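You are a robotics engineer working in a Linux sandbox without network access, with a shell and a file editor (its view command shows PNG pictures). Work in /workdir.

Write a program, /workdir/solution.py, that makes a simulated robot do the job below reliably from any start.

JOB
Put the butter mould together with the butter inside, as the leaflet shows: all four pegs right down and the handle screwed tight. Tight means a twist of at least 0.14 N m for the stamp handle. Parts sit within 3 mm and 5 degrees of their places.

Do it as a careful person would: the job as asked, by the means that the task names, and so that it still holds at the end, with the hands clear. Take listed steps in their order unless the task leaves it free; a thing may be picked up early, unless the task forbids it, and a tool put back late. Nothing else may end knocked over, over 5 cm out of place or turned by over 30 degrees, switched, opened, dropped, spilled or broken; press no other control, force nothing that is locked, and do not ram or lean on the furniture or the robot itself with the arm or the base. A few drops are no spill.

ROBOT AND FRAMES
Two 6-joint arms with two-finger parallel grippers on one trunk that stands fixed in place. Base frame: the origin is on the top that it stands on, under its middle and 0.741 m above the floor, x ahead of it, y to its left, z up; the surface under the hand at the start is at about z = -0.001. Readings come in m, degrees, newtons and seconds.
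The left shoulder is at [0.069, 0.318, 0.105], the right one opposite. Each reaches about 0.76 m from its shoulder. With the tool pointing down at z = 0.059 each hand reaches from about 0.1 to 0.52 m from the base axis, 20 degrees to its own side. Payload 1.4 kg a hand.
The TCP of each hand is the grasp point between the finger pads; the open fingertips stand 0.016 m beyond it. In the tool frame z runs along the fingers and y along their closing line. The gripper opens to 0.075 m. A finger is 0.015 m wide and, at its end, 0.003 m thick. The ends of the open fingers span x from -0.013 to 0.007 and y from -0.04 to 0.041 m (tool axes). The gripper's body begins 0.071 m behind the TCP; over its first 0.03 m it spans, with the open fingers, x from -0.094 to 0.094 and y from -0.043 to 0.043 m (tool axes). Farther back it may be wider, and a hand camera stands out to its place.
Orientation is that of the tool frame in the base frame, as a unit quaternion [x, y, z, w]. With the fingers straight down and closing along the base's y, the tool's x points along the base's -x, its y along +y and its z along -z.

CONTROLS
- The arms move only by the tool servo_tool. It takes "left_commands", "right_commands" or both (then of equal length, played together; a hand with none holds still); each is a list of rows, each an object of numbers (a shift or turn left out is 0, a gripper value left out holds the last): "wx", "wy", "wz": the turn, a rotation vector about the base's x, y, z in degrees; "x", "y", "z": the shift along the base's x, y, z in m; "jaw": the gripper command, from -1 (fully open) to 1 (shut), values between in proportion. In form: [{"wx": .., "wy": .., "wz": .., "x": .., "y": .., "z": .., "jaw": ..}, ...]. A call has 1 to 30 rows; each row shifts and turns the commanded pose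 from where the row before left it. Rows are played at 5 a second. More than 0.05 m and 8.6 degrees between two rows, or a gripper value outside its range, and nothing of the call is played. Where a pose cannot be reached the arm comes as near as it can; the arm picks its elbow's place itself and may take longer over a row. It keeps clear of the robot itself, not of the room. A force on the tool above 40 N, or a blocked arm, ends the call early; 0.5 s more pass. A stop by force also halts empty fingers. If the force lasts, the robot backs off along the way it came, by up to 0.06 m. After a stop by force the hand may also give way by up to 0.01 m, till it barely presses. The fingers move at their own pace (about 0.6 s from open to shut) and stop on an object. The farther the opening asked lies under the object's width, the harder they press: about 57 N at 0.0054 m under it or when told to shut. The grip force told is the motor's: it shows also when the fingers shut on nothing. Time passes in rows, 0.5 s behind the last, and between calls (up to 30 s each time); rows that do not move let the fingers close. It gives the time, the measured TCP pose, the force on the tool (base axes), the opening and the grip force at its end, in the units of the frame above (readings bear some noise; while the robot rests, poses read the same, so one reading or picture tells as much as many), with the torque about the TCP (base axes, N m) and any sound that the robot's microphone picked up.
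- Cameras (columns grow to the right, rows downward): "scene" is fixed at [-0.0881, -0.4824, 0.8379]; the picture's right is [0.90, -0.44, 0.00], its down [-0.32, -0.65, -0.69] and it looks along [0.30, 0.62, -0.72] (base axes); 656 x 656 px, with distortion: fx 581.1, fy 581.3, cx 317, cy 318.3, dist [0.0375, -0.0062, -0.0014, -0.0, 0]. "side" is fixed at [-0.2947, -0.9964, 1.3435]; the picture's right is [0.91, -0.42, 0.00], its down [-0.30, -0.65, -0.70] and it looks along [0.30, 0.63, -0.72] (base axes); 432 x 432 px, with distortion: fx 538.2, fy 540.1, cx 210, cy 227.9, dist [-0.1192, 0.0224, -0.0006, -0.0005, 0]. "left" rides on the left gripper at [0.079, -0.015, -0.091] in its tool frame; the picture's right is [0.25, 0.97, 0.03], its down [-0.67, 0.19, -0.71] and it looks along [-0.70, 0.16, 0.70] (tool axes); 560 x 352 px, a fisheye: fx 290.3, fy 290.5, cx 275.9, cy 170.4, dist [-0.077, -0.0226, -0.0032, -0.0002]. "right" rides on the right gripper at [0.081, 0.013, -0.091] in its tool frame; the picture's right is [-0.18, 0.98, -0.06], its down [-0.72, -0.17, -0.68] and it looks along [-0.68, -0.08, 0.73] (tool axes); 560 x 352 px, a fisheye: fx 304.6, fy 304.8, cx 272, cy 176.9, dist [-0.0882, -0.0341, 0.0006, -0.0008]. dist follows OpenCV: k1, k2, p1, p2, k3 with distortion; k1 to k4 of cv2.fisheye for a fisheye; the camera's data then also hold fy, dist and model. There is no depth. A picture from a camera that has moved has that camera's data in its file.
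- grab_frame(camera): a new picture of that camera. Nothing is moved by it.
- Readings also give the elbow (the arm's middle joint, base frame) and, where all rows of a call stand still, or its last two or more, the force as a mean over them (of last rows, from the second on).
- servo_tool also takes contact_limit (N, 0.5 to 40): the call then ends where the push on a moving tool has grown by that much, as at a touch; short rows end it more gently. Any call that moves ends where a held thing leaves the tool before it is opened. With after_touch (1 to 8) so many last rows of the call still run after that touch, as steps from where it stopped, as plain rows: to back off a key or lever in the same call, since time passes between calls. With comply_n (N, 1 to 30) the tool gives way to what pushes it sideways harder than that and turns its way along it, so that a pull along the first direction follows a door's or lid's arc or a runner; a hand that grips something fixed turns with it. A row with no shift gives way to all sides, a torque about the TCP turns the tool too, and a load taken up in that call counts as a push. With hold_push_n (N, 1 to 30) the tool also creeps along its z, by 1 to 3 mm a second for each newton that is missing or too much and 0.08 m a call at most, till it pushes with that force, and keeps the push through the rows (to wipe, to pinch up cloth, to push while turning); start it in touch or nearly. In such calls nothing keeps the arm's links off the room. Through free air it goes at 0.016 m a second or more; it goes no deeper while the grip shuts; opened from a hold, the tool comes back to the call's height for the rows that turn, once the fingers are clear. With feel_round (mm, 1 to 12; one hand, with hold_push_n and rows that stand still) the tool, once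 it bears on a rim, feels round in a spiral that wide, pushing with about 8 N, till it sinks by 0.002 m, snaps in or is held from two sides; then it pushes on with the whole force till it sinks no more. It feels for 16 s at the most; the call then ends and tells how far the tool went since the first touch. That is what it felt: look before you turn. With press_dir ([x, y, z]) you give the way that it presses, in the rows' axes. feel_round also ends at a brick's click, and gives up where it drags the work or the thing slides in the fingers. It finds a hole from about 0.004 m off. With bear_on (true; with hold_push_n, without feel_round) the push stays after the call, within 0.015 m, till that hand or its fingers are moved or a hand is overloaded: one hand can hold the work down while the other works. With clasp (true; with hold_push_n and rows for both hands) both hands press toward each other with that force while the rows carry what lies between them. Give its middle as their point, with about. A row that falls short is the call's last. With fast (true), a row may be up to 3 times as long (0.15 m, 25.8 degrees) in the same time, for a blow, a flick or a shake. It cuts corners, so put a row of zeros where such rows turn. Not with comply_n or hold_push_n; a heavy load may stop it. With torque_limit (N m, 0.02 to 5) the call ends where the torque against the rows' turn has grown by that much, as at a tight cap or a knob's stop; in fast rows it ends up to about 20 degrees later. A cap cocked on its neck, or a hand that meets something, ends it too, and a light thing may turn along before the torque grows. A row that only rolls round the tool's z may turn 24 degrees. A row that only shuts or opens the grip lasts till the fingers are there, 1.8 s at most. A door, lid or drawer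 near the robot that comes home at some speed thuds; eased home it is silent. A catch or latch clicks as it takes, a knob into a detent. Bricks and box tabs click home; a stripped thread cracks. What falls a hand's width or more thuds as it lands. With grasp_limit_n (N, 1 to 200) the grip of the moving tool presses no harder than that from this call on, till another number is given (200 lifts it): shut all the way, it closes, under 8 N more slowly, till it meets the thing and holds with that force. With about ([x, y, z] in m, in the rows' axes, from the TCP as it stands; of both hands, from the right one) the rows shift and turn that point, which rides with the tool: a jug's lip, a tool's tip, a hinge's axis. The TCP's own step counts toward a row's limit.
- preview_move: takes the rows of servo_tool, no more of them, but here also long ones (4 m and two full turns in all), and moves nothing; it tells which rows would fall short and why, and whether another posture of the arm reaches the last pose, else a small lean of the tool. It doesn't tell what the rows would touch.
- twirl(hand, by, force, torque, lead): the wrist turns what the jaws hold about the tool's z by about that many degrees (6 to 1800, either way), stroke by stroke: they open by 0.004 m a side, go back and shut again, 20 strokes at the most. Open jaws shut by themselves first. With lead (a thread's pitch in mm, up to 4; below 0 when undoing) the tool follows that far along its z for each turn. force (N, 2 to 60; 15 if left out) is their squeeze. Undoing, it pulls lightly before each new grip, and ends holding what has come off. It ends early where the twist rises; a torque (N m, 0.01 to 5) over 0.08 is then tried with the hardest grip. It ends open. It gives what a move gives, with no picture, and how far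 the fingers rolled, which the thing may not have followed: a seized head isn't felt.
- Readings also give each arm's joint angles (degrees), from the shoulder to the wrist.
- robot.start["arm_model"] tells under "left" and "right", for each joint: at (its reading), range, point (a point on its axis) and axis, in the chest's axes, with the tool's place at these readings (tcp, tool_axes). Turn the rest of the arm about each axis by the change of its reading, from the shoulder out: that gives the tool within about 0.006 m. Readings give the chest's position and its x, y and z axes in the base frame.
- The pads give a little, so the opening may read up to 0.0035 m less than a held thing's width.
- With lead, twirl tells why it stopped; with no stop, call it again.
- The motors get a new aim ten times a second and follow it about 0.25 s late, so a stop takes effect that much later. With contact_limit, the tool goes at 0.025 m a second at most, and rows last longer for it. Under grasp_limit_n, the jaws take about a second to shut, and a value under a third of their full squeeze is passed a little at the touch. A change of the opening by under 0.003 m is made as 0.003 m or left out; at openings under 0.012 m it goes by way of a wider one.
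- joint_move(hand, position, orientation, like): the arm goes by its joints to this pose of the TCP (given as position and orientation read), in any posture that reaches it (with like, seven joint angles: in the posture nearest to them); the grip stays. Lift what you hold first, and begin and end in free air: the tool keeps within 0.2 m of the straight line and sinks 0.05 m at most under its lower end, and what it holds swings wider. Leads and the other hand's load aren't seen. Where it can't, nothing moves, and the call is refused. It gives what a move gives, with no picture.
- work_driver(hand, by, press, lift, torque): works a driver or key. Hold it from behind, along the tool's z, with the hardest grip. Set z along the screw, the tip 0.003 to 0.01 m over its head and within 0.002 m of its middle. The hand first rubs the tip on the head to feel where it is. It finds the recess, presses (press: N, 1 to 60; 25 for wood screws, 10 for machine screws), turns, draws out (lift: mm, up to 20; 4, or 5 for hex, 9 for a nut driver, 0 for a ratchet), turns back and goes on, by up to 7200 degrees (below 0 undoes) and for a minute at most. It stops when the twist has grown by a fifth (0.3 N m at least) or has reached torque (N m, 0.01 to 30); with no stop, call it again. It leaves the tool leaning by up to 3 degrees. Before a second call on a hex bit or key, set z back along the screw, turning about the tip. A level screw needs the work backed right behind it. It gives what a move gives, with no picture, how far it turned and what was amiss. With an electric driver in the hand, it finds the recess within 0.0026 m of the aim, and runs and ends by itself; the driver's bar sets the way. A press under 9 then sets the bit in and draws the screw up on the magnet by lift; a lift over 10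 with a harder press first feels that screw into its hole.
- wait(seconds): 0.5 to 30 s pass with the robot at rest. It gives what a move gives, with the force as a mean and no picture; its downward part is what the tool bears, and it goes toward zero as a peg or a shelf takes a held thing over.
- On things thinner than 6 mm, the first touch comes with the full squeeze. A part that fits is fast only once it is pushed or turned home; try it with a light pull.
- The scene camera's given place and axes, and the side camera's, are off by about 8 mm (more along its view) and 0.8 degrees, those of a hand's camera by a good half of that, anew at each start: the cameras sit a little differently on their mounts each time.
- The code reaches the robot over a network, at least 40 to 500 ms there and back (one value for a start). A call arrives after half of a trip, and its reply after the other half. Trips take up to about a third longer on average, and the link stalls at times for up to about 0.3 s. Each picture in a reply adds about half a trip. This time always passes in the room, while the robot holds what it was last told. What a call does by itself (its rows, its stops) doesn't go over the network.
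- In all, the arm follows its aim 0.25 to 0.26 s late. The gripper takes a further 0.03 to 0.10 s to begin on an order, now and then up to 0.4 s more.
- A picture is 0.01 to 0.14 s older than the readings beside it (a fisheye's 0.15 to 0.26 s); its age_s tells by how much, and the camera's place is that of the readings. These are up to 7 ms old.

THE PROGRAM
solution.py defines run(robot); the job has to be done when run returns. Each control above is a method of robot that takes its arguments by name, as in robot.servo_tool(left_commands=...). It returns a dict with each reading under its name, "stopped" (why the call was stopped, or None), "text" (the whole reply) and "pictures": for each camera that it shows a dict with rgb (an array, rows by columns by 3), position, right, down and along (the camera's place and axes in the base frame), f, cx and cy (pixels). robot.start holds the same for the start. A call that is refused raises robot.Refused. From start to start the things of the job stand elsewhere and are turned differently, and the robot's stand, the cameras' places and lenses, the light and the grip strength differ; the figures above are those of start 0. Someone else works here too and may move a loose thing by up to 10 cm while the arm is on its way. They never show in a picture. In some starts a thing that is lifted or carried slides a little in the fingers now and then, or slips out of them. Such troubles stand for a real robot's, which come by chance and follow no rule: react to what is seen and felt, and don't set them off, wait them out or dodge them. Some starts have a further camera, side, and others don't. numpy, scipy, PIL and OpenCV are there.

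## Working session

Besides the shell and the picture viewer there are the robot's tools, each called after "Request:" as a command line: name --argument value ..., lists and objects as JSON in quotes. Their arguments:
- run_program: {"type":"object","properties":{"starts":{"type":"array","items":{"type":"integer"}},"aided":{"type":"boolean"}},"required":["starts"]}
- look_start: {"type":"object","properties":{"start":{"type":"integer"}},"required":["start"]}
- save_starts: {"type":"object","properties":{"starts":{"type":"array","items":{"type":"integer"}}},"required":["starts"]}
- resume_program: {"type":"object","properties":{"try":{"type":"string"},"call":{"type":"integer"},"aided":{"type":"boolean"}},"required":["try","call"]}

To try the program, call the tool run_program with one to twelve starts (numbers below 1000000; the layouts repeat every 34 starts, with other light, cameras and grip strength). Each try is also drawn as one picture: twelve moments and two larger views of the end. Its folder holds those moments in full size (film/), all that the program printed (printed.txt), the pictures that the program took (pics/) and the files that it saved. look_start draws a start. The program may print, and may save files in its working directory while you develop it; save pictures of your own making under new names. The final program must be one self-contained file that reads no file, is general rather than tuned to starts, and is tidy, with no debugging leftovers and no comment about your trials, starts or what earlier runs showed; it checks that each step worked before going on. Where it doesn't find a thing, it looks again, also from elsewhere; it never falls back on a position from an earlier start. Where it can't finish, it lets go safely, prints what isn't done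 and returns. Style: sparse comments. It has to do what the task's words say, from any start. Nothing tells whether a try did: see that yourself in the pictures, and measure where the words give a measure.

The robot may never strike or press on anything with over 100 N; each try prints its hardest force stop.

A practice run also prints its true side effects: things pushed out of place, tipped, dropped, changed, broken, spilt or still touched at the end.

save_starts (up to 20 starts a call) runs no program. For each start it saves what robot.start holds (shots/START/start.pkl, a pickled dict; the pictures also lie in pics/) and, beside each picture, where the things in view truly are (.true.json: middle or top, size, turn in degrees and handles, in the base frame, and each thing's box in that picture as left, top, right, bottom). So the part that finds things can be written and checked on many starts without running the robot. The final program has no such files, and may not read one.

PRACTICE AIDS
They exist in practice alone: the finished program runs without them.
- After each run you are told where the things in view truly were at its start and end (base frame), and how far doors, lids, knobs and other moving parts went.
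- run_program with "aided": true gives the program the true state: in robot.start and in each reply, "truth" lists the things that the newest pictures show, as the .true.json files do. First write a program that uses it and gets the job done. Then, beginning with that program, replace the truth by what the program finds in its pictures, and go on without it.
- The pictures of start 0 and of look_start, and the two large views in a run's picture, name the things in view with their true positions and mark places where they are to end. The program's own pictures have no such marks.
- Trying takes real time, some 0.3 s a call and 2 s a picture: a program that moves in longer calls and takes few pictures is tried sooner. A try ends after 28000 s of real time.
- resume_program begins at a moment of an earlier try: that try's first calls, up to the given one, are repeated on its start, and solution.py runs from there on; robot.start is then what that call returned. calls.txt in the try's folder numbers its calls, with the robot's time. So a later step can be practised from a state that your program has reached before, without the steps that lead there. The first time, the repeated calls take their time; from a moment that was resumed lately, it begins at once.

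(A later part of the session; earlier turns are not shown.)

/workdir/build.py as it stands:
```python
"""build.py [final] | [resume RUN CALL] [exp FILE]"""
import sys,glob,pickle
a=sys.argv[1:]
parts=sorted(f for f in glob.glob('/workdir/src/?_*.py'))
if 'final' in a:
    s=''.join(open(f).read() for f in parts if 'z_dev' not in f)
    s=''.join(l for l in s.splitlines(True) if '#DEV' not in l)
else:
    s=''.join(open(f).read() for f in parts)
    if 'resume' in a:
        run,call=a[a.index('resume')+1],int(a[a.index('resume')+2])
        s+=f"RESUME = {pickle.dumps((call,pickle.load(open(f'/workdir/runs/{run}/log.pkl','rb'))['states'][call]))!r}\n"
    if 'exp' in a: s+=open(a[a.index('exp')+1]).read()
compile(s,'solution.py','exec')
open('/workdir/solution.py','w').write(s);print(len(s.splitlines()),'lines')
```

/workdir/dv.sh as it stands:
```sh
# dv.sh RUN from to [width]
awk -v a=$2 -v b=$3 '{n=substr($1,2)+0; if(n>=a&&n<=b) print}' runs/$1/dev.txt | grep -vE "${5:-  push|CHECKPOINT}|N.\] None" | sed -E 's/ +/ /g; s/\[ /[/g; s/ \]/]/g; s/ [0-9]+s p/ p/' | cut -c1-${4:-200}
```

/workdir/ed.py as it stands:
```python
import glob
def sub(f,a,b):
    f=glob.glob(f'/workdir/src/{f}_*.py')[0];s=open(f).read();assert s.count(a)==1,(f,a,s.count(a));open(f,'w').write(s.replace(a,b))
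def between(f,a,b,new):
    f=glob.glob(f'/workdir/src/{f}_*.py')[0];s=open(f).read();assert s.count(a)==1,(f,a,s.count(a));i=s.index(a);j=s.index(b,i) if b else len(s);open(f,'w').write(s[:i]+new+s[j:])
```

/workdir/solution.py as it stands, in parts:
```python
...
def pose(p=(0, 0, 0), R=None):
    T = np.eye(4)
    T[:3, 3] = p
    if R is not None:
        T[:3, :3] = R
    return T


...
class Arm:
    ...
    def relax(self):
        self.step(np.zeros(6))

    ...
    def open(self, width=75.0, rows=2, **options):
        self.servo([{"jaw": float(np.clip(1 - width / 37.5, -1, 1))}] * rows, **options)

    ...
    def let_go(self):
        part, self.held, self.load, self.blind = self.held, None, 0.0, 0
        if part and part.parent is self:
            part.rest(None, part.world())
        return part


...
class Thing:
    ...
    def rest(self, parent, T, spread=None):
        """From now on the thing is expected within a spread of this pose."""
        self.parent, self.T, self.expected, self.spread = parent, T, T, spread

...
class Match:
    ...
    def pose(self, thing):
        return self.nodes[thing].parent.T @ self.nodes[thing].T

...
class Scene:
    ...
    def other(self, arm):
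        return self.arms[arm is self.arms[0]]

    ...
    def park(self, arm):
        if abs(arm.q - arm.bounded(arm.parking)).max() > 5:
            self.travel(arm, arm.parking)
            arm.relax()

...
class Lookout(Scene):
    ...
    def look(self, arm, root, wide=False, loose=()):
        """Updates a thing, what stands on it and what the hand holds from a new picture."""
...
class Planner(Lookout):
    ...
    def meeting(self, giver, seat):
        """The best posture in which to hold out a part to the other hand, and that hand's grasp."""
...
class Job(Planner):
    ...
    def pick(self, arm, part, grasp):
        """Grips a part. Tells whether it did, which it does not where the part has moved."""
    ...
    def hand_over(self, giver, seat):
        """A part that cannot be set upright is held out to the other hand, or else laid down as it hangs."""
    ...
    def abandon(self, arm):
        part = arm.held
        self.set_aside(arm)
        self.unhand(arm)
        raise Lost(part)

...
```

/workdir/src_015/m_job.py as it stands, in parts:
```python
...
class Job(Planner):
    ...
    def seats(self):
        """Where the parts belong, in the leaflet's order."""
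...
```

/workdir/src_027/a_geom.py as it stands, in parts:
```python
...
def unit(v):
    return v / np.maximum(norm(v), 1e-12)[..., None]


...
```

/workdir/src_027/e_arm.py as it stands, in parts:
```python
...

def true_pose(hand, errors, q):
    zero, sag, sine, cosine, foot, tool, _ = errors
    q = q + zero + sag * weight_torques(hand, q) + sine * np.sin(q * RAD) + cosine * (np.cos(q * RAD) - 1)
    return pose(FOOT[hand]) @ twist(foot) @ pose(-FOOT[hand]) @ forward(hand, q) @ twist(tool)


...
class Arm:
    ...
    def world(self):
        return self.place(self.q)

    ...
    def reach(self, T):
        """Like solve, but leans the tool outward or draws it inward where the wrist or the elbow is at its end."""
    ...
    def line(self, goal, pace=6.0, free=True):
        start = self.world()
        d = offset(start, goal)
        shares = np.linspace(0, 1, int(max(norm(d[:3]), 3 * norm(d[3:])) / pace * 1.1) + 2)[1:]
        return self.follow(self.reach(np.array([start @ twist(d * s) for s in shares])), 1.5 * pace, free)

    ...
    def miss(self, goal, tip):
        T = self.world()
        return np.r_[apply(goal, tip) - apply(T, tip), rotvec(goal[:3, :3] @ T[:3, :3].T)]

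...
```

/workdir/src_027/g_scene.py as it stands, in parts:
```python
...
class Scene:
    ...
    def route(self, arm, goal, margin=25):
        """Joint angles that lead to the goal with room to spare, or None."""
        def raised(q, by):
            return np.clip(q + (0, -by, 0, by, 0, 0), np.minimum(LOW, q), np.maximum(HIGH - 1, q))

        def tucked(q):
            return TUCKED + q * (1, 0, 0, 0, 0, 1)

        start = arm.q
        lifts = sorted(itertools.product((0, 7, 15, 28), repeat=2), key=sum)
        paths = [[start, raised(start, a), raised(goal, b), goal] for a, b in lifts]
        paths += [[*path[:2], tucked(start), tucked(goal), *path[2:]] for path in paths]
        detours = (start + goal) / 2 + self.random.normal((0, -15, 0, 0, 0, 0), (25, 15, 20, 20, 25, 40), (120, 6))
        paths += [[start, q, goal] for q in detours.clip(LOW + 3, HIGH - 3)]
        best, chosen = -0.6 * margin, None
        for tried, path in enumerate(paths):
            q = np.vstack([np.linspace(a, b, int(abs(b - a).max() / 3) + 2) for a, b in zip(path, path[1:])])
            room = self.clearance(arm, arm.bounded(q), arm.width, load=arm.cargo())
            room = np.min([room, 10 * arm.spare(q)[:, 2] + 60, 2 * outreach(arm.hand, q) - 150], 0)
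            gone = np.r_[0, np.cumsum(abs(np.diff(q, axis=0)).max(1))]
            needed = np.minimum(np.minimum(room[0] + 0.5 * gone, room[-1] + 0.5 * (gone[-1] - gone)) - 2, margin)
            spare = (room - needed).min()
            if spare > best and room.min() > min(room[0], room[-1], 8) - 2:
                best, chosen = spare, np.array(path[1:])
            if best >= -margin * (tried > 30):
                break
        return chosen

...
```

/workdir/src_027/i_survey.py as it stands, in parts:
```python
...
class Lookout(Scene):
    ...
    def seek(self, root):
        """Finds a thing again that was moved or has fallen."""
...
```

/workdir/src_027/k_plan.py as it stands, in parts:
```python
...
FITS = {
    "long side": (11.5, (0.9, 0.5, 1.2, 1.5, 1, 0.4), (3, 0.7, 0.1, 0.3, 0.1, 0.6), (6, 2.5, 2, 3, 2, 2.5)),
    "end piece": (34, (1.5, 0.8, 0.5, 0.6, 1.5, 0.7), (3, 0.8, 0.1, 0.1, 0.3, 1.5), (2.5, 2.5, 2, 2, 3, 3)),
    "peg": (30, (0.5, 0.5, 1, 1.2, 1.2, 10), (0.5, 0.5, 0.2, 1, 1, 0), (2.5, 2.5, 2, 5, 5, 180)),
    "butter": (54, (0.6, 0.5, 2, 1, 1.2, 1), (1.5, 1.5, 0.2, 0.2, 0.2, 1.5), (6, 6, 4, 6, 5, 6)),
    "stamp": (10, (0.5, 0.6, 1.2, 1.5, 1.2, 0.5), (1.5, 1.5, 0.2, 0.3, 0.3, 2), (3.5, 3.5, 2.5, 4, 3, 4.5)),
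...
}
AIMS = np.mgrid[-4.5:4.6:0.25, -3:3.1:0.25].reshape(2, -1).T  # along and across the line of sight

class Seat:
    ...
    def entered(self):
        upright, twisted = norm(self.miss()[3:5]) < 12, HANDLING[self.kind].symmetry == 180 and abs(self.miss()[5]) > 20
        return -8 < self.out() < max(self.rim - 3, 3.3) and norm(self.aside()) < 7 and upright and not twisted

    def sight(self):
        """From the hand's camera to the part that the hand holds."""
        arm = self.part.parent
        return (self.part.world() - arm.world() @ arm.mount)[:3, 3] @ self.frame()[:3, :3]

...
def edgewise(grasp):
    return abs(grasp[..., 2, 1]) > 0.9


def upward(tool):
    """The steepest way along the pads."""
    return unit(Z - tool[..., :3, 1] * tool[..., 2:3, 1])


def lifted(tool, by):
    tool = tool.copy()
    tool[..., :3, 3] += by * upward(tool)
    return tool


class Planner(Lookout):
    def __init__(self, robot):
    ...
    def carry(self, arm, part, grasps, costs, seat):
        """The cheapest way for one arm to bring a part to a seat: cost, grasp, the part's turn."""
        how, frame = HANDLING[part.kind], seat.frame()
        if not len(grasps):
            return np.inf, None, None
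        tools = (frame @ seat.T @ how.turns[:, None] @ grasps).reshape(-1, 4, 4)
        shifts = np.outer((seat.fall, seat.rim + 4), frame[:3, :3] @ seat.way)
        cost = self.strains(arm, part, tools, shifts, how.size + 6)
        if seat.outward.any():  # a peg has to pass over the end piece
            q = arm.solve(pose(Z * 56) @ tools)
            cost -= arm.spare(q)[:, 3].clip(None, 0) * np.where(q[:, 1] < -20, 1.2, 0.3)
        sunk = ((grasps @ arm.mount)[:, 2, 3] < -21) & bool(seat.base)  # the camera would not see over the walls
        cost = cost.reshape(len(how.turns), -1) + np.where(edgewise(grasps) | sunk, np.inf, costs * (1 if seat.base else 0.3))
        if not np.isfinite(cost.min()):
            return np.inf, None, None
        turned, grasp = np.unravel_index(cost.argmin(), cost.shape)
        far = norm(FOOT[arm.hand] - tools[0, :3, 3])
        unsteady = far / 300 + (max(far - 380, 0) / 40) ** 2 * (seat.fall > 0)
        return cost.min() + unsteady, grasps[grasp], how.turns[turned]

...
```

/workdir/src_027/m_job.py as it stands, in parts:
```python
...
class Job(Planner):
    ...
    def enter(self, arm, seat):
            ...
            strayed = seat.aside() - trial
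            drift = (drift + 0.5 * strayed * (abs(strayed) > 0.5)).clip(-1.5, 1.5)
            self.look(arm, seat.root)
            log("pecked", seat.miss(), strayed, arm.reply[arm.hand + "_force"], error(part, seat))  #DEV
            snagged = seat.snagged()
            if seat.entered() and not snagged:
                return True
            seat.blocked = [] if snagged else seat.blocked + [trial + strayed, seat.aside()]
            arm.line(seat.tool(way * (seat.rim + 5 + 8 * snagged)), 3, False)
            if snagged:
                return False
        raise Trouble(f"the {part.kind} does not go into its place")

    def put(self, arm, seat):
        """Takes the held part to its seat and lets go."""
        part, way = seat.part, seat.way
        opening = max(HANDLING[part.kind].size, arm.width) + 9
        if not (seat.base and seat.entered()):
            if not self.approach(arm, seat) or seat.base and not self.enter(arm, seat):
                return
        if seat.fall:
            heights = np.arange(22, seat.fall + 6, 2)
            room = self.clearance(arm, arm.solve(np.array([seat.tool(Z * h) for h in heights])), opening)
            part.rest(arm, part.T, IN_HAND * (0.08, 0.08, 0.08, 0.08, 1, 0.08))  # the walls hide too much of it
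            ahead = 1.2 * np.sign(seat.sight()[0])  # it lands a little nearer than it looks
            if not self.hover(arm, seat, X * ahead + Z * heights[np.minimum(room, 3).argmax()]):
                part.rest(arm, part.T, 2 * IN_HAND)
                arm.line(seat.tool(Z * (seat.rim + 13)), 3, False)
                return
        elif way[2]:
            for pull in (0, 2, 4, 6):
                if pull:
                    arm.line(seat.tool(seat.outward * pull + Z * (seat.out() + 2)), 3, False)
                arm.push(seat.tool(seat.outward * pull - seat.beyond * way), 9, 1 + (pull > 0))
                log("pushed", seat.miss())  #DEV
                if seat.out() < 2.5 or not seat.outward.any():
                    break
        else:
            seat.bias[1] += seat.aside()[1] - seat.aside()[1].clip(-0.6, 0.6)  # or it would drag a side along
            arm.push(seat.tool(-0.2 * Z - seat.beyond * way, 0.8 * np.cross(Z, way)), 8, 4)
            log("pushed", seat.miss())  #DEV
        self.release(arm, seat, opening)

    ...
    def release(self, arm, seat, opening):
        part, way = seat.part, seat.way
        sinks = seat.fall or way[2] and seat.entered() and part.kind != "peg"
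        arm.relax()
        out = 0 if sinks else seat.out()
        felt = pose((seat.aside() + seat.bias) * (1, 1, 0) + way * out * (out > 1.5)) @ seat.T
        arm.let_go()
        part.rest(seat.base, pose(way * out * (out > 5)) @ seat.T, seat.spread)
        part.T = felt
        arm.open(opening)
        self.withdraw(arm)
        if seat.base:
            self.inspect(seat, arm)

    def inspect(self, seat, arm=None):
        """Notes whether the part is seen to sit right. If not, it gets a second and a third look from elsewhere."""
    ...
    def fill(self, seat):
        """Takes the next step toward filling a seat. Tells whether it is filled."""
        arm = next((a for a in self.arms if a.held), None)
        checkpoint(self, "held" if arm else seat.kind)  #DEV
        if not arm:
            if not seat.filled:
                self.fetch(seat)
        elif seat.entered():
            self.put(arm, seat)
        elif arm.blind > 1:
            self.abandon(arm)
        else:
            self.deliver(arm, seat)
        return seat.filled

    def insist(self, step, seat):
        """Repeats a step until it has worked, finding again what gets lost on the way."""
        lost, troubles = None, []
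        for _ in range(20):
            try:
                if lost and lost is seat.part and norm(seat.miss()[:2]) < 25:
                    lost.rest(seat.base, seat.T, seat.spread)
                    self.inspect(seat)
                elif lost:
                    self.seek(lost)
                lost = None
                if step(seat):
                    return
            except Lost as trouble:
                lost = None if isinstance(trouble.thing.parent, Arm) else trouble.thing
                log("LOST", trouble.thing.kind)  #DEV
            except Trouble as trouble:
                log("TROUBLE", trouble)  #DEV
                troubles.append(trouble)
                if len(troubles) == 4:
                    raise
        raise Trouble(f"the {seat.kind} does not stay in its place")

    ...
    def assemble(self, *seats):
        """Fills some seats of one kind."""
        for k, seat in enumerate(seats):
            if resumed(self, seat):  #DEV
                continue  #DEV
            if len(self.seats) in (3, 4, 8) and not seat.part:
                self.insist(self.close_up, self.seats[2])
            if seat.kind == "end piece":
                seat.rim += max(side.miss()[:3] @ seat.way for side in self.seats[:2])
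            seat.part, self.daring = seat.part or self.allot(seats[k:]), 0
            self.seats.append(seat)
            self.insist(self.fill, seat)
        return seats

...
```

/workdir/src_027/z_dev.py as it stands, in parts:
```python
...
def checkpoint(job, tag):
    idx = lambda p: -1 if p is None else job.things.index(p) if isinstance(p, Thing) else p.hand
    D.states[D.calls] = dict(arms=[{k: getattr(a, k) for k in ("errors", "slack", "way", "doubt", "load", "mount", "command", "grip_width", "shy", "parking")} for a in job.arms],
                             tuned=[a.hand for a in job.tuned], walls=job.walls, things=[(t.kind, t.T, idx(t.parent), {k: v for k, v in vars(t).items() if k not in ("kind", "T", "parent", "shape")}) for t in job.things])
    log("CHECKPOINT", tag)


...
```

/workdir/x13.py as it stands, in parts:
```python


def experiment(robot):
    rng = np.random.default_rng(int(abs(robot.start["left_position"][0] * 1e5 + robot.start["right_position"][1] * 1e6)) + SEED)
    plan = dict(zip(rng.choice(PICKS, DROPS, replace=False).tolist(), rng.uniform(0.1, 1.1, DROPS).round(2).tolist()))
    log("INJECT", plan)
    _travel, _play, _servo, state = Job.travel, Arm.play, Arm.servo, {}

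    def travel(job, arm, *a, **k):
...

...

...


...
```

```bash
cd /workdir && cat > e23.py <<'E'
from ed import *
sub('k','''        sunk = ((grasps @ arm.mount)[:, 2, 3] < -21) & bool(seat.base)  # the camera would not see over the walls
        cost = cost.reshape(len(how.turns), -1) + np.where(edgewise(grasps) | sunk, np.inf, costs * (1 if seat.base else 0.3))
''','''        if seat.base:
            cost[(tools @ arm.mount)[:, 2, 3] < LOWEST_EYE.get(part.kind, 0)] = np.inf
        cost = cost.reshape(len(how.turns), -1) + np.where(edgewise(grasps), np.inf, costs * (1 if seat.base else 0.3))
''')
sub('k','''AIMS = np.mgrid''','''LOWEST_EYE = {"end piece": 115, "handle": 80}  # from lower down the camera does not show the fit
AIMS = np.mgrid''')
sub('m','''            if seat.kind == "end piece":
                seat.rim += max(side.miss()[:3] @ seat.way for side in self.seats[:2])
''','')
sub('m','''        checkpoint(self, "held" if arm else seat.kind)  #DEV
''','''        checkpoint(self, "held" if arm else seat.kind)  #DEV
        if seat.kind == "end piece":
            seat.rim = FITS[seat.kind][0] + max(side.miss()[:3] @ seat.way for side in self.seats[:2])
''')
sub('m','''                elif lost:
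                    self.seek(lost)
''','''                elif lost:
                    if isinstance(seat.part.parent, Arm) and seat.entered():
                        seat.back_out(13)
                    self.seek(lost)
''')
sub('m','''            arm.line(seat.tool(way * (seat.rim + 5 + 8 * snagged)), 3, False)
''','''            seat.back_out(13 if snagged else 5)
''')
sub('m','''                arm.line(seat.tool(Z * (seat.rim + 13)), 3, False)
                return
''','''                return seat.back_out(13)
''')
sub('k','''    def sight(self):''','''    def back_out(self, gap):
        self.part.parent.line(self.tool(self.way * (self.rim + gap)), 3, False)

    def sight(self):''')
sub('g','''        detours = (start''','''        paths.append([start, arm.reach(lifted(arm.world(), 45)), *paths[-1][2:]])
        detours = (start''')
sub('k','''def upward(tool):
    """The steepest way along the pads."""
    return unit(Z - tool[..., :3, 1] * tool[..., 2:3, 1])


def lifted(tool, by):
    tool = tool.copy()
    tool[..., :3, 3] += by * upward(tool)
    return tool


''','')
sub('e','''def true_pose(''','''def upward(tool):
    """The steepest way along the pads."""
    return unit(Z - tool[..., :3, 1] * tool[..., 2:3, 1])


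def lifted(tool, by):
    tool = tool.copy()
    tool[..., :3, 3] += by * upward(tool)
    return tool


def true_pose(''')
E
python3 e23.py; sh dv.sh 027_start21 490 580 190 "  push|CHECKPOINT|recover"
```

```text
[492 p118 m679] PLAN stamp left tilt -150 cost 178.8 None
[494 p119 m680] look 0.91 slack [-0.4 0.2 -0.1 0. -0. -0.] | stamp 0.91/83 [3.7 -2.7 -0.4 -2.5 -0.6 0.3]
[494 p119 m680] part 0.91/83 err [-3. -1.6 -1.9]
[496 p120 m681] look 0.88 slack [0.2 0. 0.4 0.1 -0.1 0.1] | stamp 0.88/103 [-0.4 -0.1 0.5 -0.3 1.5 0.4]
[496 p120 m681] part 0.88/103 err [-3.1 -1.7 -1.4]
[502 p120 m681] gripped 54.8 58.0 [0. 0.5 0.8 0.1 -0.6 0.2]
[503 p120 m681] MEET [-53.9 -39.7 70.5 -126.7 -5.9 15.5] [19.1 -0. -0.4] [6.2 -0. 29.2]
[506 p121 m682] look 0.00 slack [0. 0. 0. 0. 0. 0.] | stamp 0.79/127 [-2.3 0.1 -1.5 0.4 0.1 0.4]
[508 p122 m683] look 0.80 slack [0.3 0. 0.5 -0. 0.1 -0.] | stamp 0.80/70 [4.8 -0.7 -2. -0.6 -2.1 0.2]
[508 p122 m683] part 0.80/70 err [-1.7 1.7 -10.6]
[510 p123 m684] look 0.90 slack [-1.2 0.7 2.2 0. 0.2 0.] | stamp 0.90/77 [-4.6 0. 2.7 0.5 1.6 -1.1]
[510 p123 m684] part 0.90/77 err [-1.2 2.9 -5.8]
[519 p123 m684] LOST stamp
[519 p123 m684] MEET [-54. -38.7 70. -127.6 -6. 15.4] [21.3 0.8 0.5] [6.2 -0. 29.2]
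[524 p124 m685] look 0.00 slack [0. 0. 0. 0. 0. 0.] | stamp 0.81/127 [-0.1 0.6 -0.5 0.1 0.5 0.9]
[526 p125 m686] look 0.82 slack [0.4 0.1 -0.1 -0. 0. -0.] | stamp 0.82/70 [8.4 -1.1 -1.5 -0.3 -2. 0.8]
[526 p125 m686] part 0.82/70 err [-2.6 2.9 -14.5]
[528 p126 m687] look 0.81 slack [-1.4 1. 1.8 0. 0.1 0.1] | stamp 0.81/75 [-8.2 0.2 2.7 0.3 1.8 -2.1]
[528 p126 m687] part 0.81/75 err [-0.6 3.2 -6.6]
[528 p126 m687] MEET [-53.8 -38.9 69.8 -127.2 -6.5 15.2] [21.3 1.2 0.1] [6.2 -0. 29.2]
[533 p127 m688] look 0.00 slack [0. 0. 0. 0. 0. 0.] | stamp 0.80/128 [-0.1 1. -1. -0. 0.2 1.3]
[535 p128 m689] look 0.75 slack [0.5 0.1 0. -0. 0.1 -0.] | stamp 0.75/72 [9.4 -1.7 -2.2 -0.4 -2.7 0.5]
[535 p128 m689] part 0.75/72 err [-3.8 2. -14.8]
[537 p129 m690] look 0.73 slack [1. 0.8 -0.3 -0.1 0. -0.2] | stamp 0.73/73 [-5.8 0.8 3.6 -0.1 2.4 -0.7]
[537 p129 m690] part 0.73/73 err [-2.4 4.1 -9.]
[537 p129 m690] MEET [-54.6 -39.2 70.5 -127.3 -4.7 15.8] [18. 0.7 -0.1] [6.2 -0. 29.2]
[542 p130 m691] look 0.00 slack [0. 0. 0. 0. 0. 0.] | stamp 0.70/137 [-3.1 -0.1 -1.4 -1.9 -0.6 -0.6]
[544 p131 m692] look 0.71 slack [0.3 0. 0.7 0. 0.1 0.] | stamp 0.71/69 [3.3 -0.2 -1.7 1.9 -2. -1.5]
[544 p131 m692] part 0.71/69 err [-2. 0.4 -9.3]
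[546 p132 m693] look 0.79 slack [-0.7 0.6 1.4 0. 0.2 0.3] | stamp 0.79/78 [-2.2 0.5 2.9 0.2 2.1 0.7]
[546 p132 m693] part 0.79/78 err [-1.9 2.7 -6.8]
[555 p132 m693] LOST stamp
[555 p132 m693] MEET [-54.1 -38.7 70.7 -128.9 -6. 14.9] [20.2 1. 0.1] [6.2 -0. 29.2]
[561 p133 m694] look 0.00 slack [0. 0. 0. 0. 0. 0.] | stamp 0.74/136 [-1.1 -0.1 -1. -1.2 0.3 0.9]
[563 p134 m695] look 0.77 slack [0.4 0.1 0.3 -0. 0.1 -0.] | stamp 0.77/70 [7.4 -1. -2.2 0.8 -2.1 1.3]
[563 p134 m695] part 0.77/70 err [-2.3 2.2 -14.]
[565 p135 m696] look 0.79 slack [0.2 1.3 1.2 -0. 0.2 0.2] | stamp 0.79/76 [-5.3 0.4 3. -0. 1.4 -1.9]
[565 p135 m696] part 0.79/76 err [-1.2 3.6 -8.5]
[574 p135 m696] LOST stamp
[574 p135 m696] MEET [-54.9 -38.6 71.2 -129.7 -4.5 14.9] [19.3 1.6 0.3] [6.2 -0. 29.2]
[580 p136 m697] look 0.00 slack [0. 0. 0. 0. 0. 0.] | stamp 0.84/134 [-2. 1. -0.6 -0.3 1.1 1.]
```

```bash
cd /workdir && cat > e24.py <<'E'
from ed import *
between('m','    def hand_over(self','    def feel_board','''    def hand_over(self, giver, seat):
        """A part that cannot be set upright is held out to the other hand, or else laid down as it hangs."""
        part, taker = giver.held, self.other(giver)
        posture, grasp = self.meeting(giver, seat)
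        if grasp is None:
            self.abandon(giver)
        self.park(taker)
        self.travel(giver, posture)
        giver.relax()
        self.look(giver, None)
        hold = giver, part.T, part.spread
        part.rest(None, part.world())
        for _ in range(4):
            with contextlib.suppress(Trouble):
                if self.pick(taker, part, grasp):
                    break
        else:
            part.rest(*hold)
            self.park(taker)
            self.abandon(giver)
        seat.via = seat
        giver.let_go()
        giver.open()
        giver.line(giver.world() @ pose(-Z * 45))
        self.park(giver)

''')
E
python3 e24.py; sed -i 's/^SEED, DROPS, PICKS.*/SEED, DROPS, PICKS = 2, 4, [0, 1, 2, 3, 5, 9, 10, 10]/' x13.py; python3 build.py exp x13.py; python3 -m pyflakes solution.py 2>&1 | head; wc -l solution.py
```

```text
2467 lines
python3.13: No module named pyflakes
2467 solution.py
```

Request:
run_program --starts '[14,21,3,26,27,29,30,32,33,25,0,11]' --aided true

```text
start 14: the program ran to its end; ended at 1857 s after 737 calls; force stops 0; side effects: none; picture: runs/028_start14/film.png
truly, at the start (base frame, m): mould board middle [0.328, -0.213, 0.007], turned -83.0 degrees; long side middle [0.221, 0.097, 0.034], turned 130.0 degrees; long side middle [0.261, 0.13, 0.034], turned 130.0 degrees; end piece middle [0.141, 0.031, 0.034], turned 130.0 degrees; end piece middle [0.181, 0.064, 0.034], turned 130.0 degrees; peg middle [0.173, -0.405, 0.032], turned 78.0 degrees; peg middle [0.171, -0.451, 0.032], turned 124.0 degrees; peg middle [0.169, -0.497, 0.032], turned -84.0 degrees; peg middle [0.167, -0.543, 0.032], turned 44.0 degrees; butter block middle [0.525, -0.51, 0.019], turned 14.0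 degrees; butter stamp middle [0.511, -0.354, 0.008], turned -95.0 degrees; stamp handle middle [0.404, 0.038, 0.008], turned -155.0 degrees; lid middle [0.662, 0.274, 0.118], turned -92.0 degrees; butter tile middle [0.445, -0.524, -0.004], turned -87.0 degrees; stoneware jar middle [0.662, 0.274, 0.053], turned -92.0 degrees; slotted holder middle [0.201, 0.081, 0.003], turned -50.0 degrees
truly, at the end (base frame, m): mould board middle [0.328, -0.213, 0.007], turned -83.0 degrees; long side middle [0.364, -0.21, 0.044], turned -83.0 degrees; long side middle [0.291, -0.219, 0.044], turned 97.0 degrees; end piece middle [0.32, -0.152, 0.044], turned 7.0 degrees; end piece middle [0.335, -0.275, 0.044], turned 7.0 degrees; peg middle [0.354, -0.134, 0.06], turned -38.0 degrees; peg middle [0.373, -0.285, 0.06], turned 167.0 degrees; peg middle [0.3, -0.293, 0.06], turned -12.0 degrees; peg middle [0.281, -0.143, 0.06], turned -38.0 degrees; butter block middle [0.328, -0.215, 0.044], turned 96.0 degrees; butter stamp middle [0.327, -0.212, 0.082], turned -86.0 degrees; stamp handle middle [0.327, -0.212, 0.108], turned 47.0 degrees; peg holder middle [0.17, -0.474, 0.01], turned -93.0 degrees; butter tile middle [0.445, -0.524, -0.004], turned -87.0 degrees
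The mould is together and the handle is tight.

start 21: the program ran to its end; ended at 1188 s after 505 calls; force stops 0; side effects: none; picture: runs/028_start21/film.png
truly, at the start (base frame, m): mould board middle [0.342, 0.204, 0.011], turned -93.0 degrees; long side middle [0.303, 0.468, 0.038], turned 80.0 degrees; long side middle [0.355, 0.459, 0.038], turned -99.0 degrees; end piece middle [0.201, 0.485, 0.038], turned 80.0 degrees; end piece middle [0.252, 0.477, 0.038], turned 80.0 degrees; peg middle [0.194, -0.05, 0.036], turned -43.0 degrees; peg middle [0.18, -0.094, 0.036], turned 94.0 degrees; peg middle [0.166, -0.137, 0.036], turned 176.0 degrees; peg middle [0.152, -0.181, 0.036], turned -163.0 degrees; butter block middle [0.135, 0.12, 0.018], turned 75.0 degrees; butter stamp middle [0.507, 0.116, 0.012], turned -123.0 degrees; stamp handle middle [0.506, 0.346, 0.012], turned -29.0 degrees; slotted holder middle [0.278, 0.472, 0.007], turned -100.0 degrees; butter tile middle [0.389, -0.084, 0.0], turned -129.0 degrees; peg holder middle [0.173, -0.115, 0.014], turned -108.0 degrees; leaflet middle [0.706, 0.087, 0.128], turned -100.0 degrees
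truly, at the end (base frame, m): mould board middle [0.342, 0.204, 0.011], turned -93.0 degrees; long side middle [0.305, 0.206, 0.048], turned 87.0 degrees; long side middle [0.378, 0.202, 0.048], turned 87.0 degrees; end piece middle [0.338, 0.142, 0.048], turned -2.0 degrees; end piece middle [0.345, 0.265, 0.048], turned -3.0 degrees; peg middle [0.374, 0.126, 0.064], turned 38.0 degrees; peg middle [0.381, 0.277, 0.064], turned 165.0 degrees; peg middle [0.302, 0.13, 0.064], turned -47.0 degrees; peg middle [0.309, 0.281, 0.064], turned 62.0 degrees; butter block middle [0.342, 0.204, 0.048], turned 88.0 degrees; butter stamp middle [0.489, 0.068, 0.024], turned -72.0 degrees; stamp handle middle [0.506, 0.346, 0.012], turned -29.0 degrees; slotted holder middle [0.278, 0.472, 0.007], turned -100.0 degrees; peg holder middle [0.173, -0.116, 0.014], turned -108.0 degrees; butter tile middle [0.389, -0.084, 0.0], turned -129.0 degrees
Giving up: no hand can take the stamp.
Not done: stamp not in its place, handle not in its place, handle not tight.

start 3: the program ran to its end; ended at 2044 s after 982 calls; force stops 0; side effects: none; picture: runs/028_start3/film.png
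truly, at the start (base frame, m): mould board middle [0.235, 0.113, 0.011], turned -9.0 degrees; long side middle [0.252, 0.448, 0.038], turned 101.0 degrees; long side middle [0.303, 0.458, 0.038], turned 101.0 degrees; end piece middle [0.149, 0.428, 0.038], turned 101.0 degrees; end piece middle [0.201, 0.438, 0.038], turned 101.0 degrees; peg middle [0.207, -0.13, 0.036], turned 180.0 degrees; peg middle [0.203, -0.176, 0.036], turned -95.0 degrees; peg middle [0.2, -0.222, 0.036], turned -34.0 degrees; peg middle [0.197, -0.268, 0.036], turned -98.0 degrees; butter block middle [0.464, -0.011, 0.026], turned -109.0 degrees; butter stamp middle [0.485, 0.355, 0.012], turned 62.0 degrees; stamp handle middle [0.431, 0.199, 0.012], turned -86.0 degrees; peg holder middle [0.202, -0.199, 0.014], turned -94.0 degrees; slotted holder middle [0.226, 0.443, 0.007], turned -79.0 degrees; butter tile middle [0.448, -0.071, 0.0], turned -102.0 degrees; leaflet middle [0.651, 0.049, 0.129], turned -93.0 degrees
truly, at the end (base frame, m): mould board middle [0.235, 0.113, 0.011], turned -9.0 degrees; long side middle [0.242, 0.149, 0.048], turned 171.0 degrees; long side middle [0.23, 0.077, 0.048], turned -9.0 degrees; end piece middle [0.297, 0.103, 0.048], turned -99.0 degrees; end piece middle [0.175, 0.123, 0.048], turned -100.0 degrees; peg middle [0.317, 0.136, 0.064], turned -112.0 degrees; peg middle [0.167, 0.161, 0.064], turned -43.0 degrees; peg middle [0.155, 0.089, 0.064], turned -79.0 degrees; peg middle [0.305, 0.064, 0.064], turned 96.0 degrees; butter block middle [0.233, 0.114, 0.048], turned -9.0 degrees; butter stamp middle [0.235, 0.114, 0.086], turned -9.0 degrees; stamp handle middle [0.235, 0.114, 0.112], turned -45.0 degrees; slotted holder middle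 [0.226, 0.443, 0.007], turned -79.0 degrees; peg holder middle [0.202, -0.199, 0.014], turned -94.0 degrees
The mould is together and the handle is tight.

start 26: the program ran to its end; ended at 1396 s after 885 calls; force stops 0; side effects: none; picture: runs/028_start26/film.png
truly, at the start (base frame, m): mould board middle [0.281, 0.042, 0.013], turned 99.0 degrees; long side middle [0.319, 0.354, 0.04], turned 129.0 degrees; long side middle [0.36, 0.386, 0.04], turned 129.0 degrees; end piece middle [0.238, 0.289, 0.04], turned 129.0 degrees; end piece middle [0.279, 0.321, 0.04], turned 129.0 degrees; peg middle [0.147, -0.143, 0.038], turned 159.0 degrees; peg middle [0.146, -0.189, 0.038], turned -164.0 degrees; peg middle [0.145, -0.235, 0.038], turned -57.0 degrees; peg middle [0.144, -0.281, 0.038], turned -42.0 degrees; butter block middle [0.396, -0.198, 0.028], turned 23.0 degrees; butter stamp middle [0.494, -0.045, 0.014], turned -47.0 degrees; stamp handle middle [0.432, 0.137, 0.014], turned -91.0 degrees; butter tile middle [0.364, -0.247, 0.002], turned -93.0 degrees; slotted holder middle [0.299, 0.337, 0.009], turned -51.0 degrees; peg holder middle [0.146, -0.212, 0.016], turned -91.0 degrees; leaflet middle [0.685, 0.111, 0.131], turned -87.0 degrees
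truly, at the end (base frame, m): mould board middle [0.282, 0.042, 0.013], turned 99.0 degrees; long side middle [0.48, 0.257, 0.03], turned 152.0 degrees; long side middle [0.318, 0.049, 0.05], turned -82.0 degrees; end piece middle [0.239, 0.289, 0.04], turned 129.0 degrees; end piece middle [0.279, 0.321, 0.04], turned 129.0 degrees; peg middle [0.147, -0.143, 0.038], turned 159.0 degrees; peg middle [0.146, -0.189, 0.038], turned -164.0 degrees; peg middle [0.145, -0.235, 0.038], turned -57.0 degrees; peg middle [0.144, -0.281, 0.038], turned -42.0 degrees; butter block middle [0.396, -0.198, 0.028], turned 23.0 degrees; butter stamp middle [0.494, -0.045, 0.014], turned -47.0 degrees; stamp handle middle [0.432, 0.137, 0.014], turned -91.0 degrees; slotted holder middle [0.299, 0.337, 0.009], turned -51.0 degrees; peg holder middle [0.146, -0.212, 0.016], turned -91.0 degrees
Giving up: the long side does not go into its place.
Not done: end piece not in its place, long side not in its place, end piece not in its place, peg not in its place, peg not in its place, peg not in its place, peg not in its place, butter not in its place, stamp not in its place, handle not in its place, handle not tight.

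start 27: the program ran to its end; ended at 909 s after 380 calls; force stops 0; side effects: none; picture: runs/028_start27/film.png
truly, at the start (base frame, m): mould board middle [0.283, -0.109, 0.006], turned -121.0 degrees; long side middle [0.353, 0.175, 0.033], turned 62.0 degrees; long side middle [0.399, 0.15, 0.033], turned 62.0 degrees; end piece middle [0.262, 0.225, 0.033], turned 62.0 degrees; end piece middle [0.308, 0.2, 0.033], turned -117.0 degrees; peg middle [0.171, -0.328, 0.031], turned 117.0 degrees; peg middle [0.189, -0.37, 0.031], turned 70.0 degrees; peg middle [0.207, -0.413, 0.031], turned -139.0 degrees; peg middle [0.224, -0.455, 0.031], turned 170.0 degrees; butter block middle [0.506, -0.437, 0.013], turned 100.0 degrees; butter stamp middle [0.466, -0.203, 0.007], turned 90.0 degrees; stamp handle middle [0.484, -0.042, 0.007], turned -2.0 degrees; slotted holder middle [0.331, 0.187, 0.002], turned -118.0 degrees; peg holder middle [0.198, -0.392, 0.009], turned -67.0 degrees; butter tile middle [0.394, -0.347, -0.005], turned -63.0 degrees; stoneware jar middle [0.731, 0.374, 0.052], turned -124.0 degrees
truly, at the end (base frame, m): mould board middle [0.283, -0.109, 0.006], turned -121.0 degrees; long side middle [0.314, -0.128, 0.043], turned 60.0 degrees; long side middle [0.252, -0.091, 0.043], turned 59.0 degrees; end piece middle [0.315, -0.056, 0.043], turned -30.0 degrees; end piece middle [0.251, -0.162, 0.043], turned -31.0 degrees; peg middle [0.237, -0.203, 0.018], turned 127.0 degrees; peg middle [0.189, -0.37, 0.031], turned 70.0 degrees; peg middle [0.276, -0.194, 0.059], turned 48.0 degrees; peg middle [0.224, -0.455, 0.031], turned 170.0 degrees; butter block middle [0.506, -0.437, 0.013], turned 100.0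 degrees; butter stamp middle [0.466, -0.203, 0.007], turned 90.0 degrees; stamp handle middle [0.484, -0.042, 0.007], turned -2.0 degrees; peg holder middle [0.198, -0.392, 0.009], turned -67.0 degrees; butter tile middle [0.394, -0.347, -0.005], turned -63.0 degrees; slotted holder middle [0.331, 0.187, 0.002], turned -118.0 degrees
Giving up: no hand can take the peg.
Not done: peg not in its place, peg not in its place, peg not in its place, butter not in its place, stamp not in its place, handle not in its place, handle not tight.

start 29: the program ran to its end; ended at 2320 s after 1067 calls; force stops 0; side effects: none; picture: runs/028_start29/film.png
truly, at the start (base frame, m): mould board middle [0.283, 0.444, 0.009], turned 113.0 degrees; long side middle [0.605, 0.341, 0.036], turned -129.0 degrees; long side middle [0.646, 0.309, 0.036], turned 52.0 degrees; end piece middle [0.522, 0.404, 0.036], turned 52.0 degrees; end piece middle [0.564, 0.372, 0.036], turned 52.0 degrees; peg middle [0.193, 0.187, 0.034], turned 131.0 degrees; peg middle [0.157, 0.157, 0.034], turned -148.0 degrees; peg middle [0.122, 0.127, 0.034], turned 104.0 degrees; peg middle [0.087, 0.098, 0.034], turned -178.0 degrees; butter block middle [0.357, -0.009, 0.016], turned -76.0 degrees; butter stamp middle [0.371, 0.137, 0.01], turned 143.0 degrees; stamp handle middle [0.475, 0.177, 0.009], turned -23.0 degrees; leaflet middle [0.64, -0.015, 0.126], turned -138.0 degrees; butter tile middle [0.234, 0.081, -0.002], turned -136.0 degrees
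truly, at the end (base frame, m): mould board middle [0.283, 0.444, 0.009], turned 113.0 degrees; long side middle [0.249, 0.431, 0.046], turned -68.0 degrees; long side middle [0.316, 0.459, 0.046], turned 112.0 degrees; end piece middle [0.258, 0.502, 0.046], turned 23.0 degrees; end piece middle [0.305, 0.387, 0.046], turned -157.0 degrees; peg middle [0.22, 0.501, 0.062], turned 173.0 degrees; peg middle [0.278, 0.361, 0.062], turned 156.0 degrees; peg middle [0.286, 0.529, 0.062], turned 58.0 degrees; peg middle [0.344, 0.389, 0.062], turned -19.0 degrees; butter block middle [0.283, 0.445, 0.046], turned -66.0 degrees; butter stamp middle [0.281, 0.444, 0.084], turned 113.0 degrees; stamp handle middle [0.281, 0.444, 0.109], turned 124.0 degrees
The mould is together and the handle is tight.

start 30: the program ran to its end; ended at 1593 s after 551 calls; force stops 1, the hardest at 43 N; side effects: none; picture: runs/028_start30/film.png
truly, at the start (base frame, m): mould board middle [0.365, -0.2, 0.005], turned -45.0 degrees; long side middle [0.251, 0.061, 0.032], turned 89.0 degrees; long side middle [0.303, 0.061, 0.032], turned 89.0 degrees; end piece middle [0.147, 0.062, 0.032], turned 89.0 degrees; end piece middle [0.199, 0.062, 0.032], turned 89.0 degrees; peg middle [0.43, -0.401, 0.03], turned 94.0 degrees; peg middle [0.473, -0.419, 0.03], turned -160.0 degrees; peg middle [0.515, -0.437, 0.03], turned 123.0 degrees; peg middle [0.557, -0.454, 0.03], turned -76.0 degrees; butter block middle [0.536, -0.62, 0.012], turned -118.0 degrees; butter stamp middle [0.536, -0.136, 0.006], turned -68.0 degrees; stamp handle middle [0.476, -0.004, 0.006], turned 83.0 degrees; lid middle [0.317, 0.394, 0.116], turned -7.0 degrees; stoneware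 jar middle [0.317, 0.394, 0.051], turned -7.0 degrees; peg holder middle [0.494, -0.428, 0.008], turned -23.0 degrees; slotted holder middle [0.225, 0.062, 0.001], turned -91.0 degrees
truly, at the end (base frame, m): mould board middle [0.367, -0.2, 0.005], turned -44.0 degrees; long side middle [0.339, -0.222, 0.042], turned -44.0 degrees; long side middle [0.391, -0.171, 0.042], turned -44.0 degrees; end piece middle [0.411, -0.241, 0.042], turned -134.0 degrees; end piece middle [0.321, -0.153, 0.042], turned 46.0 degrees; peg middle [0.347, -0.298, -0.003], turned -132.0 degrees; peg middle [0.473, -0.419, 0.03], turned -160.0 degrees; peg middle [0.445, -0.225, 0.058], turned 151.0 degrees; peg middle [0.558, -0.455, 0.03], turned -76.0 degrees; butter block middle [0.536, -0.62, 0.012], turned -118.0 degrees; butter stamp middle [0.536, -0.136, 0.006], turned -68.0 degrees; stamp handle middle [0.476, -0.004, 0.006], turned 83.0 degrees; lid middle [0.317, 0.394, 0.116], turned -7.0 degrees; stoneware jar middle [0.317, 0.394, 0.051], turned -7.0 degrees
Giving up: no hand can take the peg.
Not done: peg not in its place, peg not in its place, peg not in its place, butter not in its place, stamp not in its place, handle not in its place, handle not tight.

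start 32: the program ran to its end; ended at 1473 s after 612 calls; force stops 0; side effects: none; picture: runs/028_start32/film.png
truly, at the start (base frame, m): mould board middle [0.229, 0.196, 0.007], turned -98.0 degrees; long side middle [0.28, 0.51, 0.034], turned 79.0 degrees; long side middle [0.331, 0.5, 0.034], turned 79.0 degrees; end piece middle [0.178, 0.529, 0.034], turned 79.0 degrees; end piece middle [0.229, 0.519, 0.034], turned 79.0 degrees; peg middle [0.21, 0.001, 0.032], turned -155.0 degrees; peg middle [0.219, -0.044, 0.032], turned -28.0 degrees; peg middle [0.229, -0.089, 0.032], turned -174.0 degrees; peg middle [0.238, -0.134, 0.032], turned 74.0 degrees; butter block middle [0.342, -0.109, 0.022], turned -147.0 degrees; butter stamp middle [0.509, -0.021, 0.008], turned -176.0 degrees; stamp handle middle [0.419, 0.246, 0.008], turned 161.0 degrees; butter tile middle [0.357, -0.053, -0.004], turned -102.0 degrees; slotted holder middle [0.254, 0.514, 0.003], turned -101.0 degrees; peg holder middle [0.224, -0.067, 0.01], turned -78.0 degrees; leaflet middle [0.713, 0.072, 0.124], turned -102.0 degrees
truly, at the end (base frame, m): mould board middle [0.229, 0.196, 0.007], turned -98.0 degrees; long side middle [0.193, 0.199, 0.044], turned -98.0 degrees; long side middle [0.265, 0.191, 0.044], turned 82.0 degrees; end piece middle [0.237, 0.257, 0.044], turned -7.0 degrees; end piece middle [0.22, 0.134, 0.044], turned -7.0 degrees; peg middle [0.254, 0.116, 0.06], turned -145.0 degrees; peg middle [0.182, 0.124, 0.06], turned -170.0 degrees; peg middle [0.204, 0.275, 0.06], turned -165.0 degrees; peg middle [0.275, 0.266, 0.06], turned -65.0 degrees; butter block middle [0.228, 0.196, 0.044], turned -97.0 degrees; butter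 stamp middle [0.23, 0.197, 0.082], turned -99.0 degrees; stamp handle middle [0.128, 0.248, 0.008], turned 46.0 degrees; slotted holder middle [0.254, 0.514, 0.003], turned -101.0 degrees; peg holder middle [0.224, -0.067, 0.01], turned -78.0 degrees; butter tile middle [0.357, -0.053, -0.004], turned -102.0 degrees
Giving up: no hand can take the handle.
Not done: handle not in its place, handle not tight.

start 33: the program ran to its end; ended at 1848 s after 826 calls; force stops 0; side effects: bm side2 was dropped, not set down; bm side1 was dropped, not set down; bm end1 was dropped, not set down; picture: runs/028_start33/film.png
truly, at the start (base frame, m): mould board middle [0.44, 0.291, 0.006], turned -71.0 degrees; long side middle [0.732, 0.252, 0.033], turned 22.0 degrees; long side middle [0.752, 0.204, 0.033], turned -159.0 degrees; end piece middle [0.692, 0.348, 0.033], turned 22.0 degrees; end piece middle [0.712, 0.3, 0.033], turned 22.0 degrees; peg middle [0.295, 0.232, 0.031], turned -39.0 degrees; peg middle [0.249, 0.227, 0.031], turned -173.0 degrees; peg middle [0.204, 0.223, 0.031], turned 38.0 degrees; peg middle [0.158, 0.219, 0.031], turned -80.0 degrees; butter block middle [0.213, 0.333, 0.013], turned 88.0 degrees; butter stamp middle [0.454, 0.078, 0.007], turned 145.0 degrees; stamp handle middle [0.609, 0.04, 0.006], turned 19.0 degrees; leaflet middle [0.499, -0.166, 0.123], turned 172.0 degrees; peg holder middle [0.226, 0.225, 0.009], turned -175.0 degrees; butter tile middle [0.223, 0.11, -0.005], turned -176.0 degrees; slotted holder middle [0.722, 0.276, 0.002], turned -158.0 degrees
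truly, at the end (base frame, m): mould board middle [0.44, 0.291, 0.006], turned -71.0 degrees; long side middle [0.474, 0.303, 0.043], turned 109.0 degrees; long side middle [0.405, 0.279, 0.043], turned 109.0 degrees; end piece middle [0.46, 0.232, 0.043], turned 19.0 degrees; end piece middle [0.419, 0.349, 0.043], turned 19.0 degrees; peg middle [0.498, 0.231, 0.059], turned 93.0 degrees; peg middle [0.449, 0.374, 0.059], turned 141.0 degrees; peg middle [0.43, 0.208, 0.059], turned -116.0 degrees; peg middle [0.38, 0.351, 0.059], turned -156.0 degrees; butter block middle [0.442, 0.291, 0.043], turned -70.0 degrees; butter stamp middle [0.438, 0.291, 0.081], turned 109.0 degrees; stamp handle middle [0.438, 0.291, 0.106], turned 152.0 degrees; leaflet middle [0.499, -0.166, 0.123], turned 172.0 degrees; peg holder middle [0.228, 0.225, 0.009], turned -175.0 degrees
The mould is together and the handle is tight.

start 25: the program ran to its end; ended at 2429 s after 887 calls; force stops 0; side effects: none; picture: runs/028_start25/film.png
truly, at the start (base frame, m): mould board middle [0.364, 0.216, 0.012], turned -149.0 degrees; long side middle [0.531, 0.44, 0.039], turned 40.0 degrees; long side middle [0.564, 0.4, 0.039], turned 40.0 degrees; end piece middle [0.463, 0.519, 0.039], turned 40.0 degrees; end piece middle [0.497, 0.479, 0.039], turned 40.0 degrees; peg middle [0.198, 0.063, 0.037], turned 141.0 degrees; peg middle [0.164, 0.032, 0.037], turned -53.0 degrees; peg middle [0.13, 0.001, 0.037], turned -166.0 degrees; peg middle [0.096, -0.03, 0.037], turned 88.0 degrees; butter block middle [0.64, 0.211, 0.019], turned 153.0 degrees; butter stamp middle [0.385, -0.06, 0.021], turned 45.0 degrees; stamp handle middle [0.468, 0.056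, 0.013], turned -114.0 degrees; butter tile middle [0.379, -0.055, 0.001], turned -114.0 degrees; leaflet middle [0.68, -0.112, 0.13], turned -142.0 degrees; slotted holder middle [0.514, 0.46, 0.008], turned -140.0 degrees; peg holder middle [0.147, 0.017, 0.015], turned -138.0 degrees
truly, at the end (base frame, m): mould board middle [0.364, 0.216, 0.012], turned -149.0 degrees; long side middle [0.382, 0.185, 0.049], turned 31.0 degrees; long side middle [0.344, 0.248, 0.05], turned 31.0 degrees; end piece middle [0.417, 0.249, 0.049], turned -59.0 degrees; end piece middle [0.31, 0.185, 0.049], turned 121.0 degrees; peg middle [0.41, 0.287, 0.066], turned -165.0 degrees; peg middle [0.447, 0.224, 0.065], turned -66.0 degrees; peg middle [0.317, 0.146, 0.065], turned -27.0 degrees; peg middle [0.279, 0.209, 0.066], turned -133.0 degrees; butter block middle [0.364, 0.218, 0.049], turned -148.0 degrees; butter stamp middle [0.363, 0.216, 0.087], turned 29.0 degrees; stamp handle middle [0.363, 0.216, 0.113], turned 128.0 degrees
The mould is together and the handle is tight.

start 0: the program ran to its end; ended at 2035 s after 927 calls; force stops 0; side effects: none; picture: runs/028_start0/film.png
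truly, at the start (base frame, m): mould board middle [0.268, 0.194, 0.014], turned -89.0 degrees; long side middle [0.319, 0.52, 0.041], turned 111.0 degrees; long side middle [0.367, 0.538, 0.041], turned 111.0 degrees; end piece middle [0.221, 0.483, 0.041], turned 111.0 degrees; end piece middle [0.27, 0.501, 0.041], turned 111.0 degrees; peg middle [0.206, 0.018, 0.039], turned -68.0 degrees; peg middle [0.205, -0.028, 0.039], turned 38.0 degrees; peg middle [0.204, -0.074, 0.039], turned -95.0 degrees; peg middle [0.203, -0.12, 0.039], turned 65.0 degrees; butter block middle [0.036, -0.106, 0.021], turned -159.0 degrees; butter stamp middle [0.42, 0.095, 0.015], turned -37.0 degrees; stamp handle middle [0.417, 0.309, 0.015], turned -112.0 degrees; slotted holder middle [0.294, 0.511, 0.01], turned -69.0 degrees; butter tile middle [0.363, -0.056, 0.003], turned -106.0 degrees; peg holder middle [0.205, -0.051, 0.017], turned -91.0 degrees; leaflet middle [0.652, 0.075, 0.132], turned -93.0 degrees
truly, at the end (base frame, m): mould board middle [0.268, 0.194, 0.014], turned -89.0 degrees; long side middle [0.305, 0.195, 0.051], turned -89.0 degrees; long side middle [0.232, 0.194, 0.051], turned 91.0 degrees; end piece middle [0.267, 0.257, 0.051], turned 1.0 degrees; end piece middle [0.27, 0.132, 0.051], turned 1.0 degrees; peg middle [0.306, 0.119, 0.067], turned -3.0 degrees; peg middle [0.234, 0.118, 0.067], turned 74.0 degrees; peg middle [0.303, 0.271, 0.067], turned 144.0 degrees; peg middle [0.231, 0.27, 0.067], turned 75.0 degrees; butter block middle [0.271, 0.192, 0.051], turned 91.0 degrees; butter stamp middle [0.268, 0.195, 0.089], turned -89.0 degrees; stamp handle middle [0.268, 0.195, 0.115], turned -41.0 degrees; slotted holder middle [0.294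, 0.511, 0.01], turned -69.0 degrees; apple cider bottle middle [0.262, -0.81, 0.074], turned -93.0 degrees
The mould is together and the handle is tight.

start 11: the program ran to its end; ended at 2068 s after 750 calls; force stops 0; side effects: none; picture: runs/028_start11/film.png
truly, at the start (base frame, m): mould board middle [0.319, 0.12, 0.012], turned 178.0 degrees; long side middle [0.407, 0.454, 0.039], turned 77.0 degrees; long side middle [0.458, 0.442, 0.039], turned 77.0 degrees; end piece middle [0.306, 0.478, 0.039], turned 77.0 degrees; end piece middle [0.356, 0.466, 0.039], turned 77.0 degrees; peg middle [0.215, -0.051, 0.037], turned -21.0 degrees; peg middle [0.192, -0.09, 0.037], turned 68.0 degrees; peg middle [0.168, -0.129, 0.037], turned 127.0 degrees; peg middle [0.144, -0.169, 0.037], turned -122.0 degrees; butter block middle [0.372, -0.202, 0.019], turned -152.0 degrees; butter stamp middle [0.534, 0.377, 0.013], turned 78.0 degrees; stamp handle middle [0.356, 0.319, 0.013], turned 87.0 degrees; slotted holder middle [0.382, 0.46, 0.008], turned -103.0 degrees; butter tile middle [0.409, -0.065, 0.001], turned -148.0 degrees; peg holder middle [0.18, -0.11, 0.015], turned -121.0 degrees
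truly, at the end (base frame, m): mould board middle [0.319, 0.12, 0.012], turned 178.0 degrees; long side middle [0.321, 0.156, 0.049], turned -2.0 degrees; long side middle [0.316, 0.083, 0.049], turned -2.0 degrees; end piece middle [0.381, 0.117, 0.049], turned -92.0 degrees; end piece middle [0.256, 0.122, 0.049], turned -92.0 degrees; peg middle [0.393, 0.081, 0.065], turned 160.0 degrees; peg middle [0.241, 0.086, 0.065], turned 38.0 degrees; peg middle [0.245, 0.16, 0.065], turned -49.0 degrees; peg middle [0.396, 0.154, 0.065], turned 88.0 degrees; butter block middle [0.317, 0.121, 0.049], turned 180.0 degrees; butter stamp middle [0.32, 0.12, 0.087], turned 176.0 degrees; stamp handle middle [0.32, 0.12, 0.112], turned -45.0 degrees; slotted holder middle [0.382, 0.46, 0.008], turned -103.0 degrees; apple cider bottle middle [0.354, -0.821, 0.072], turned -90.0 degrees
The mould is together and the handle is tight.
```

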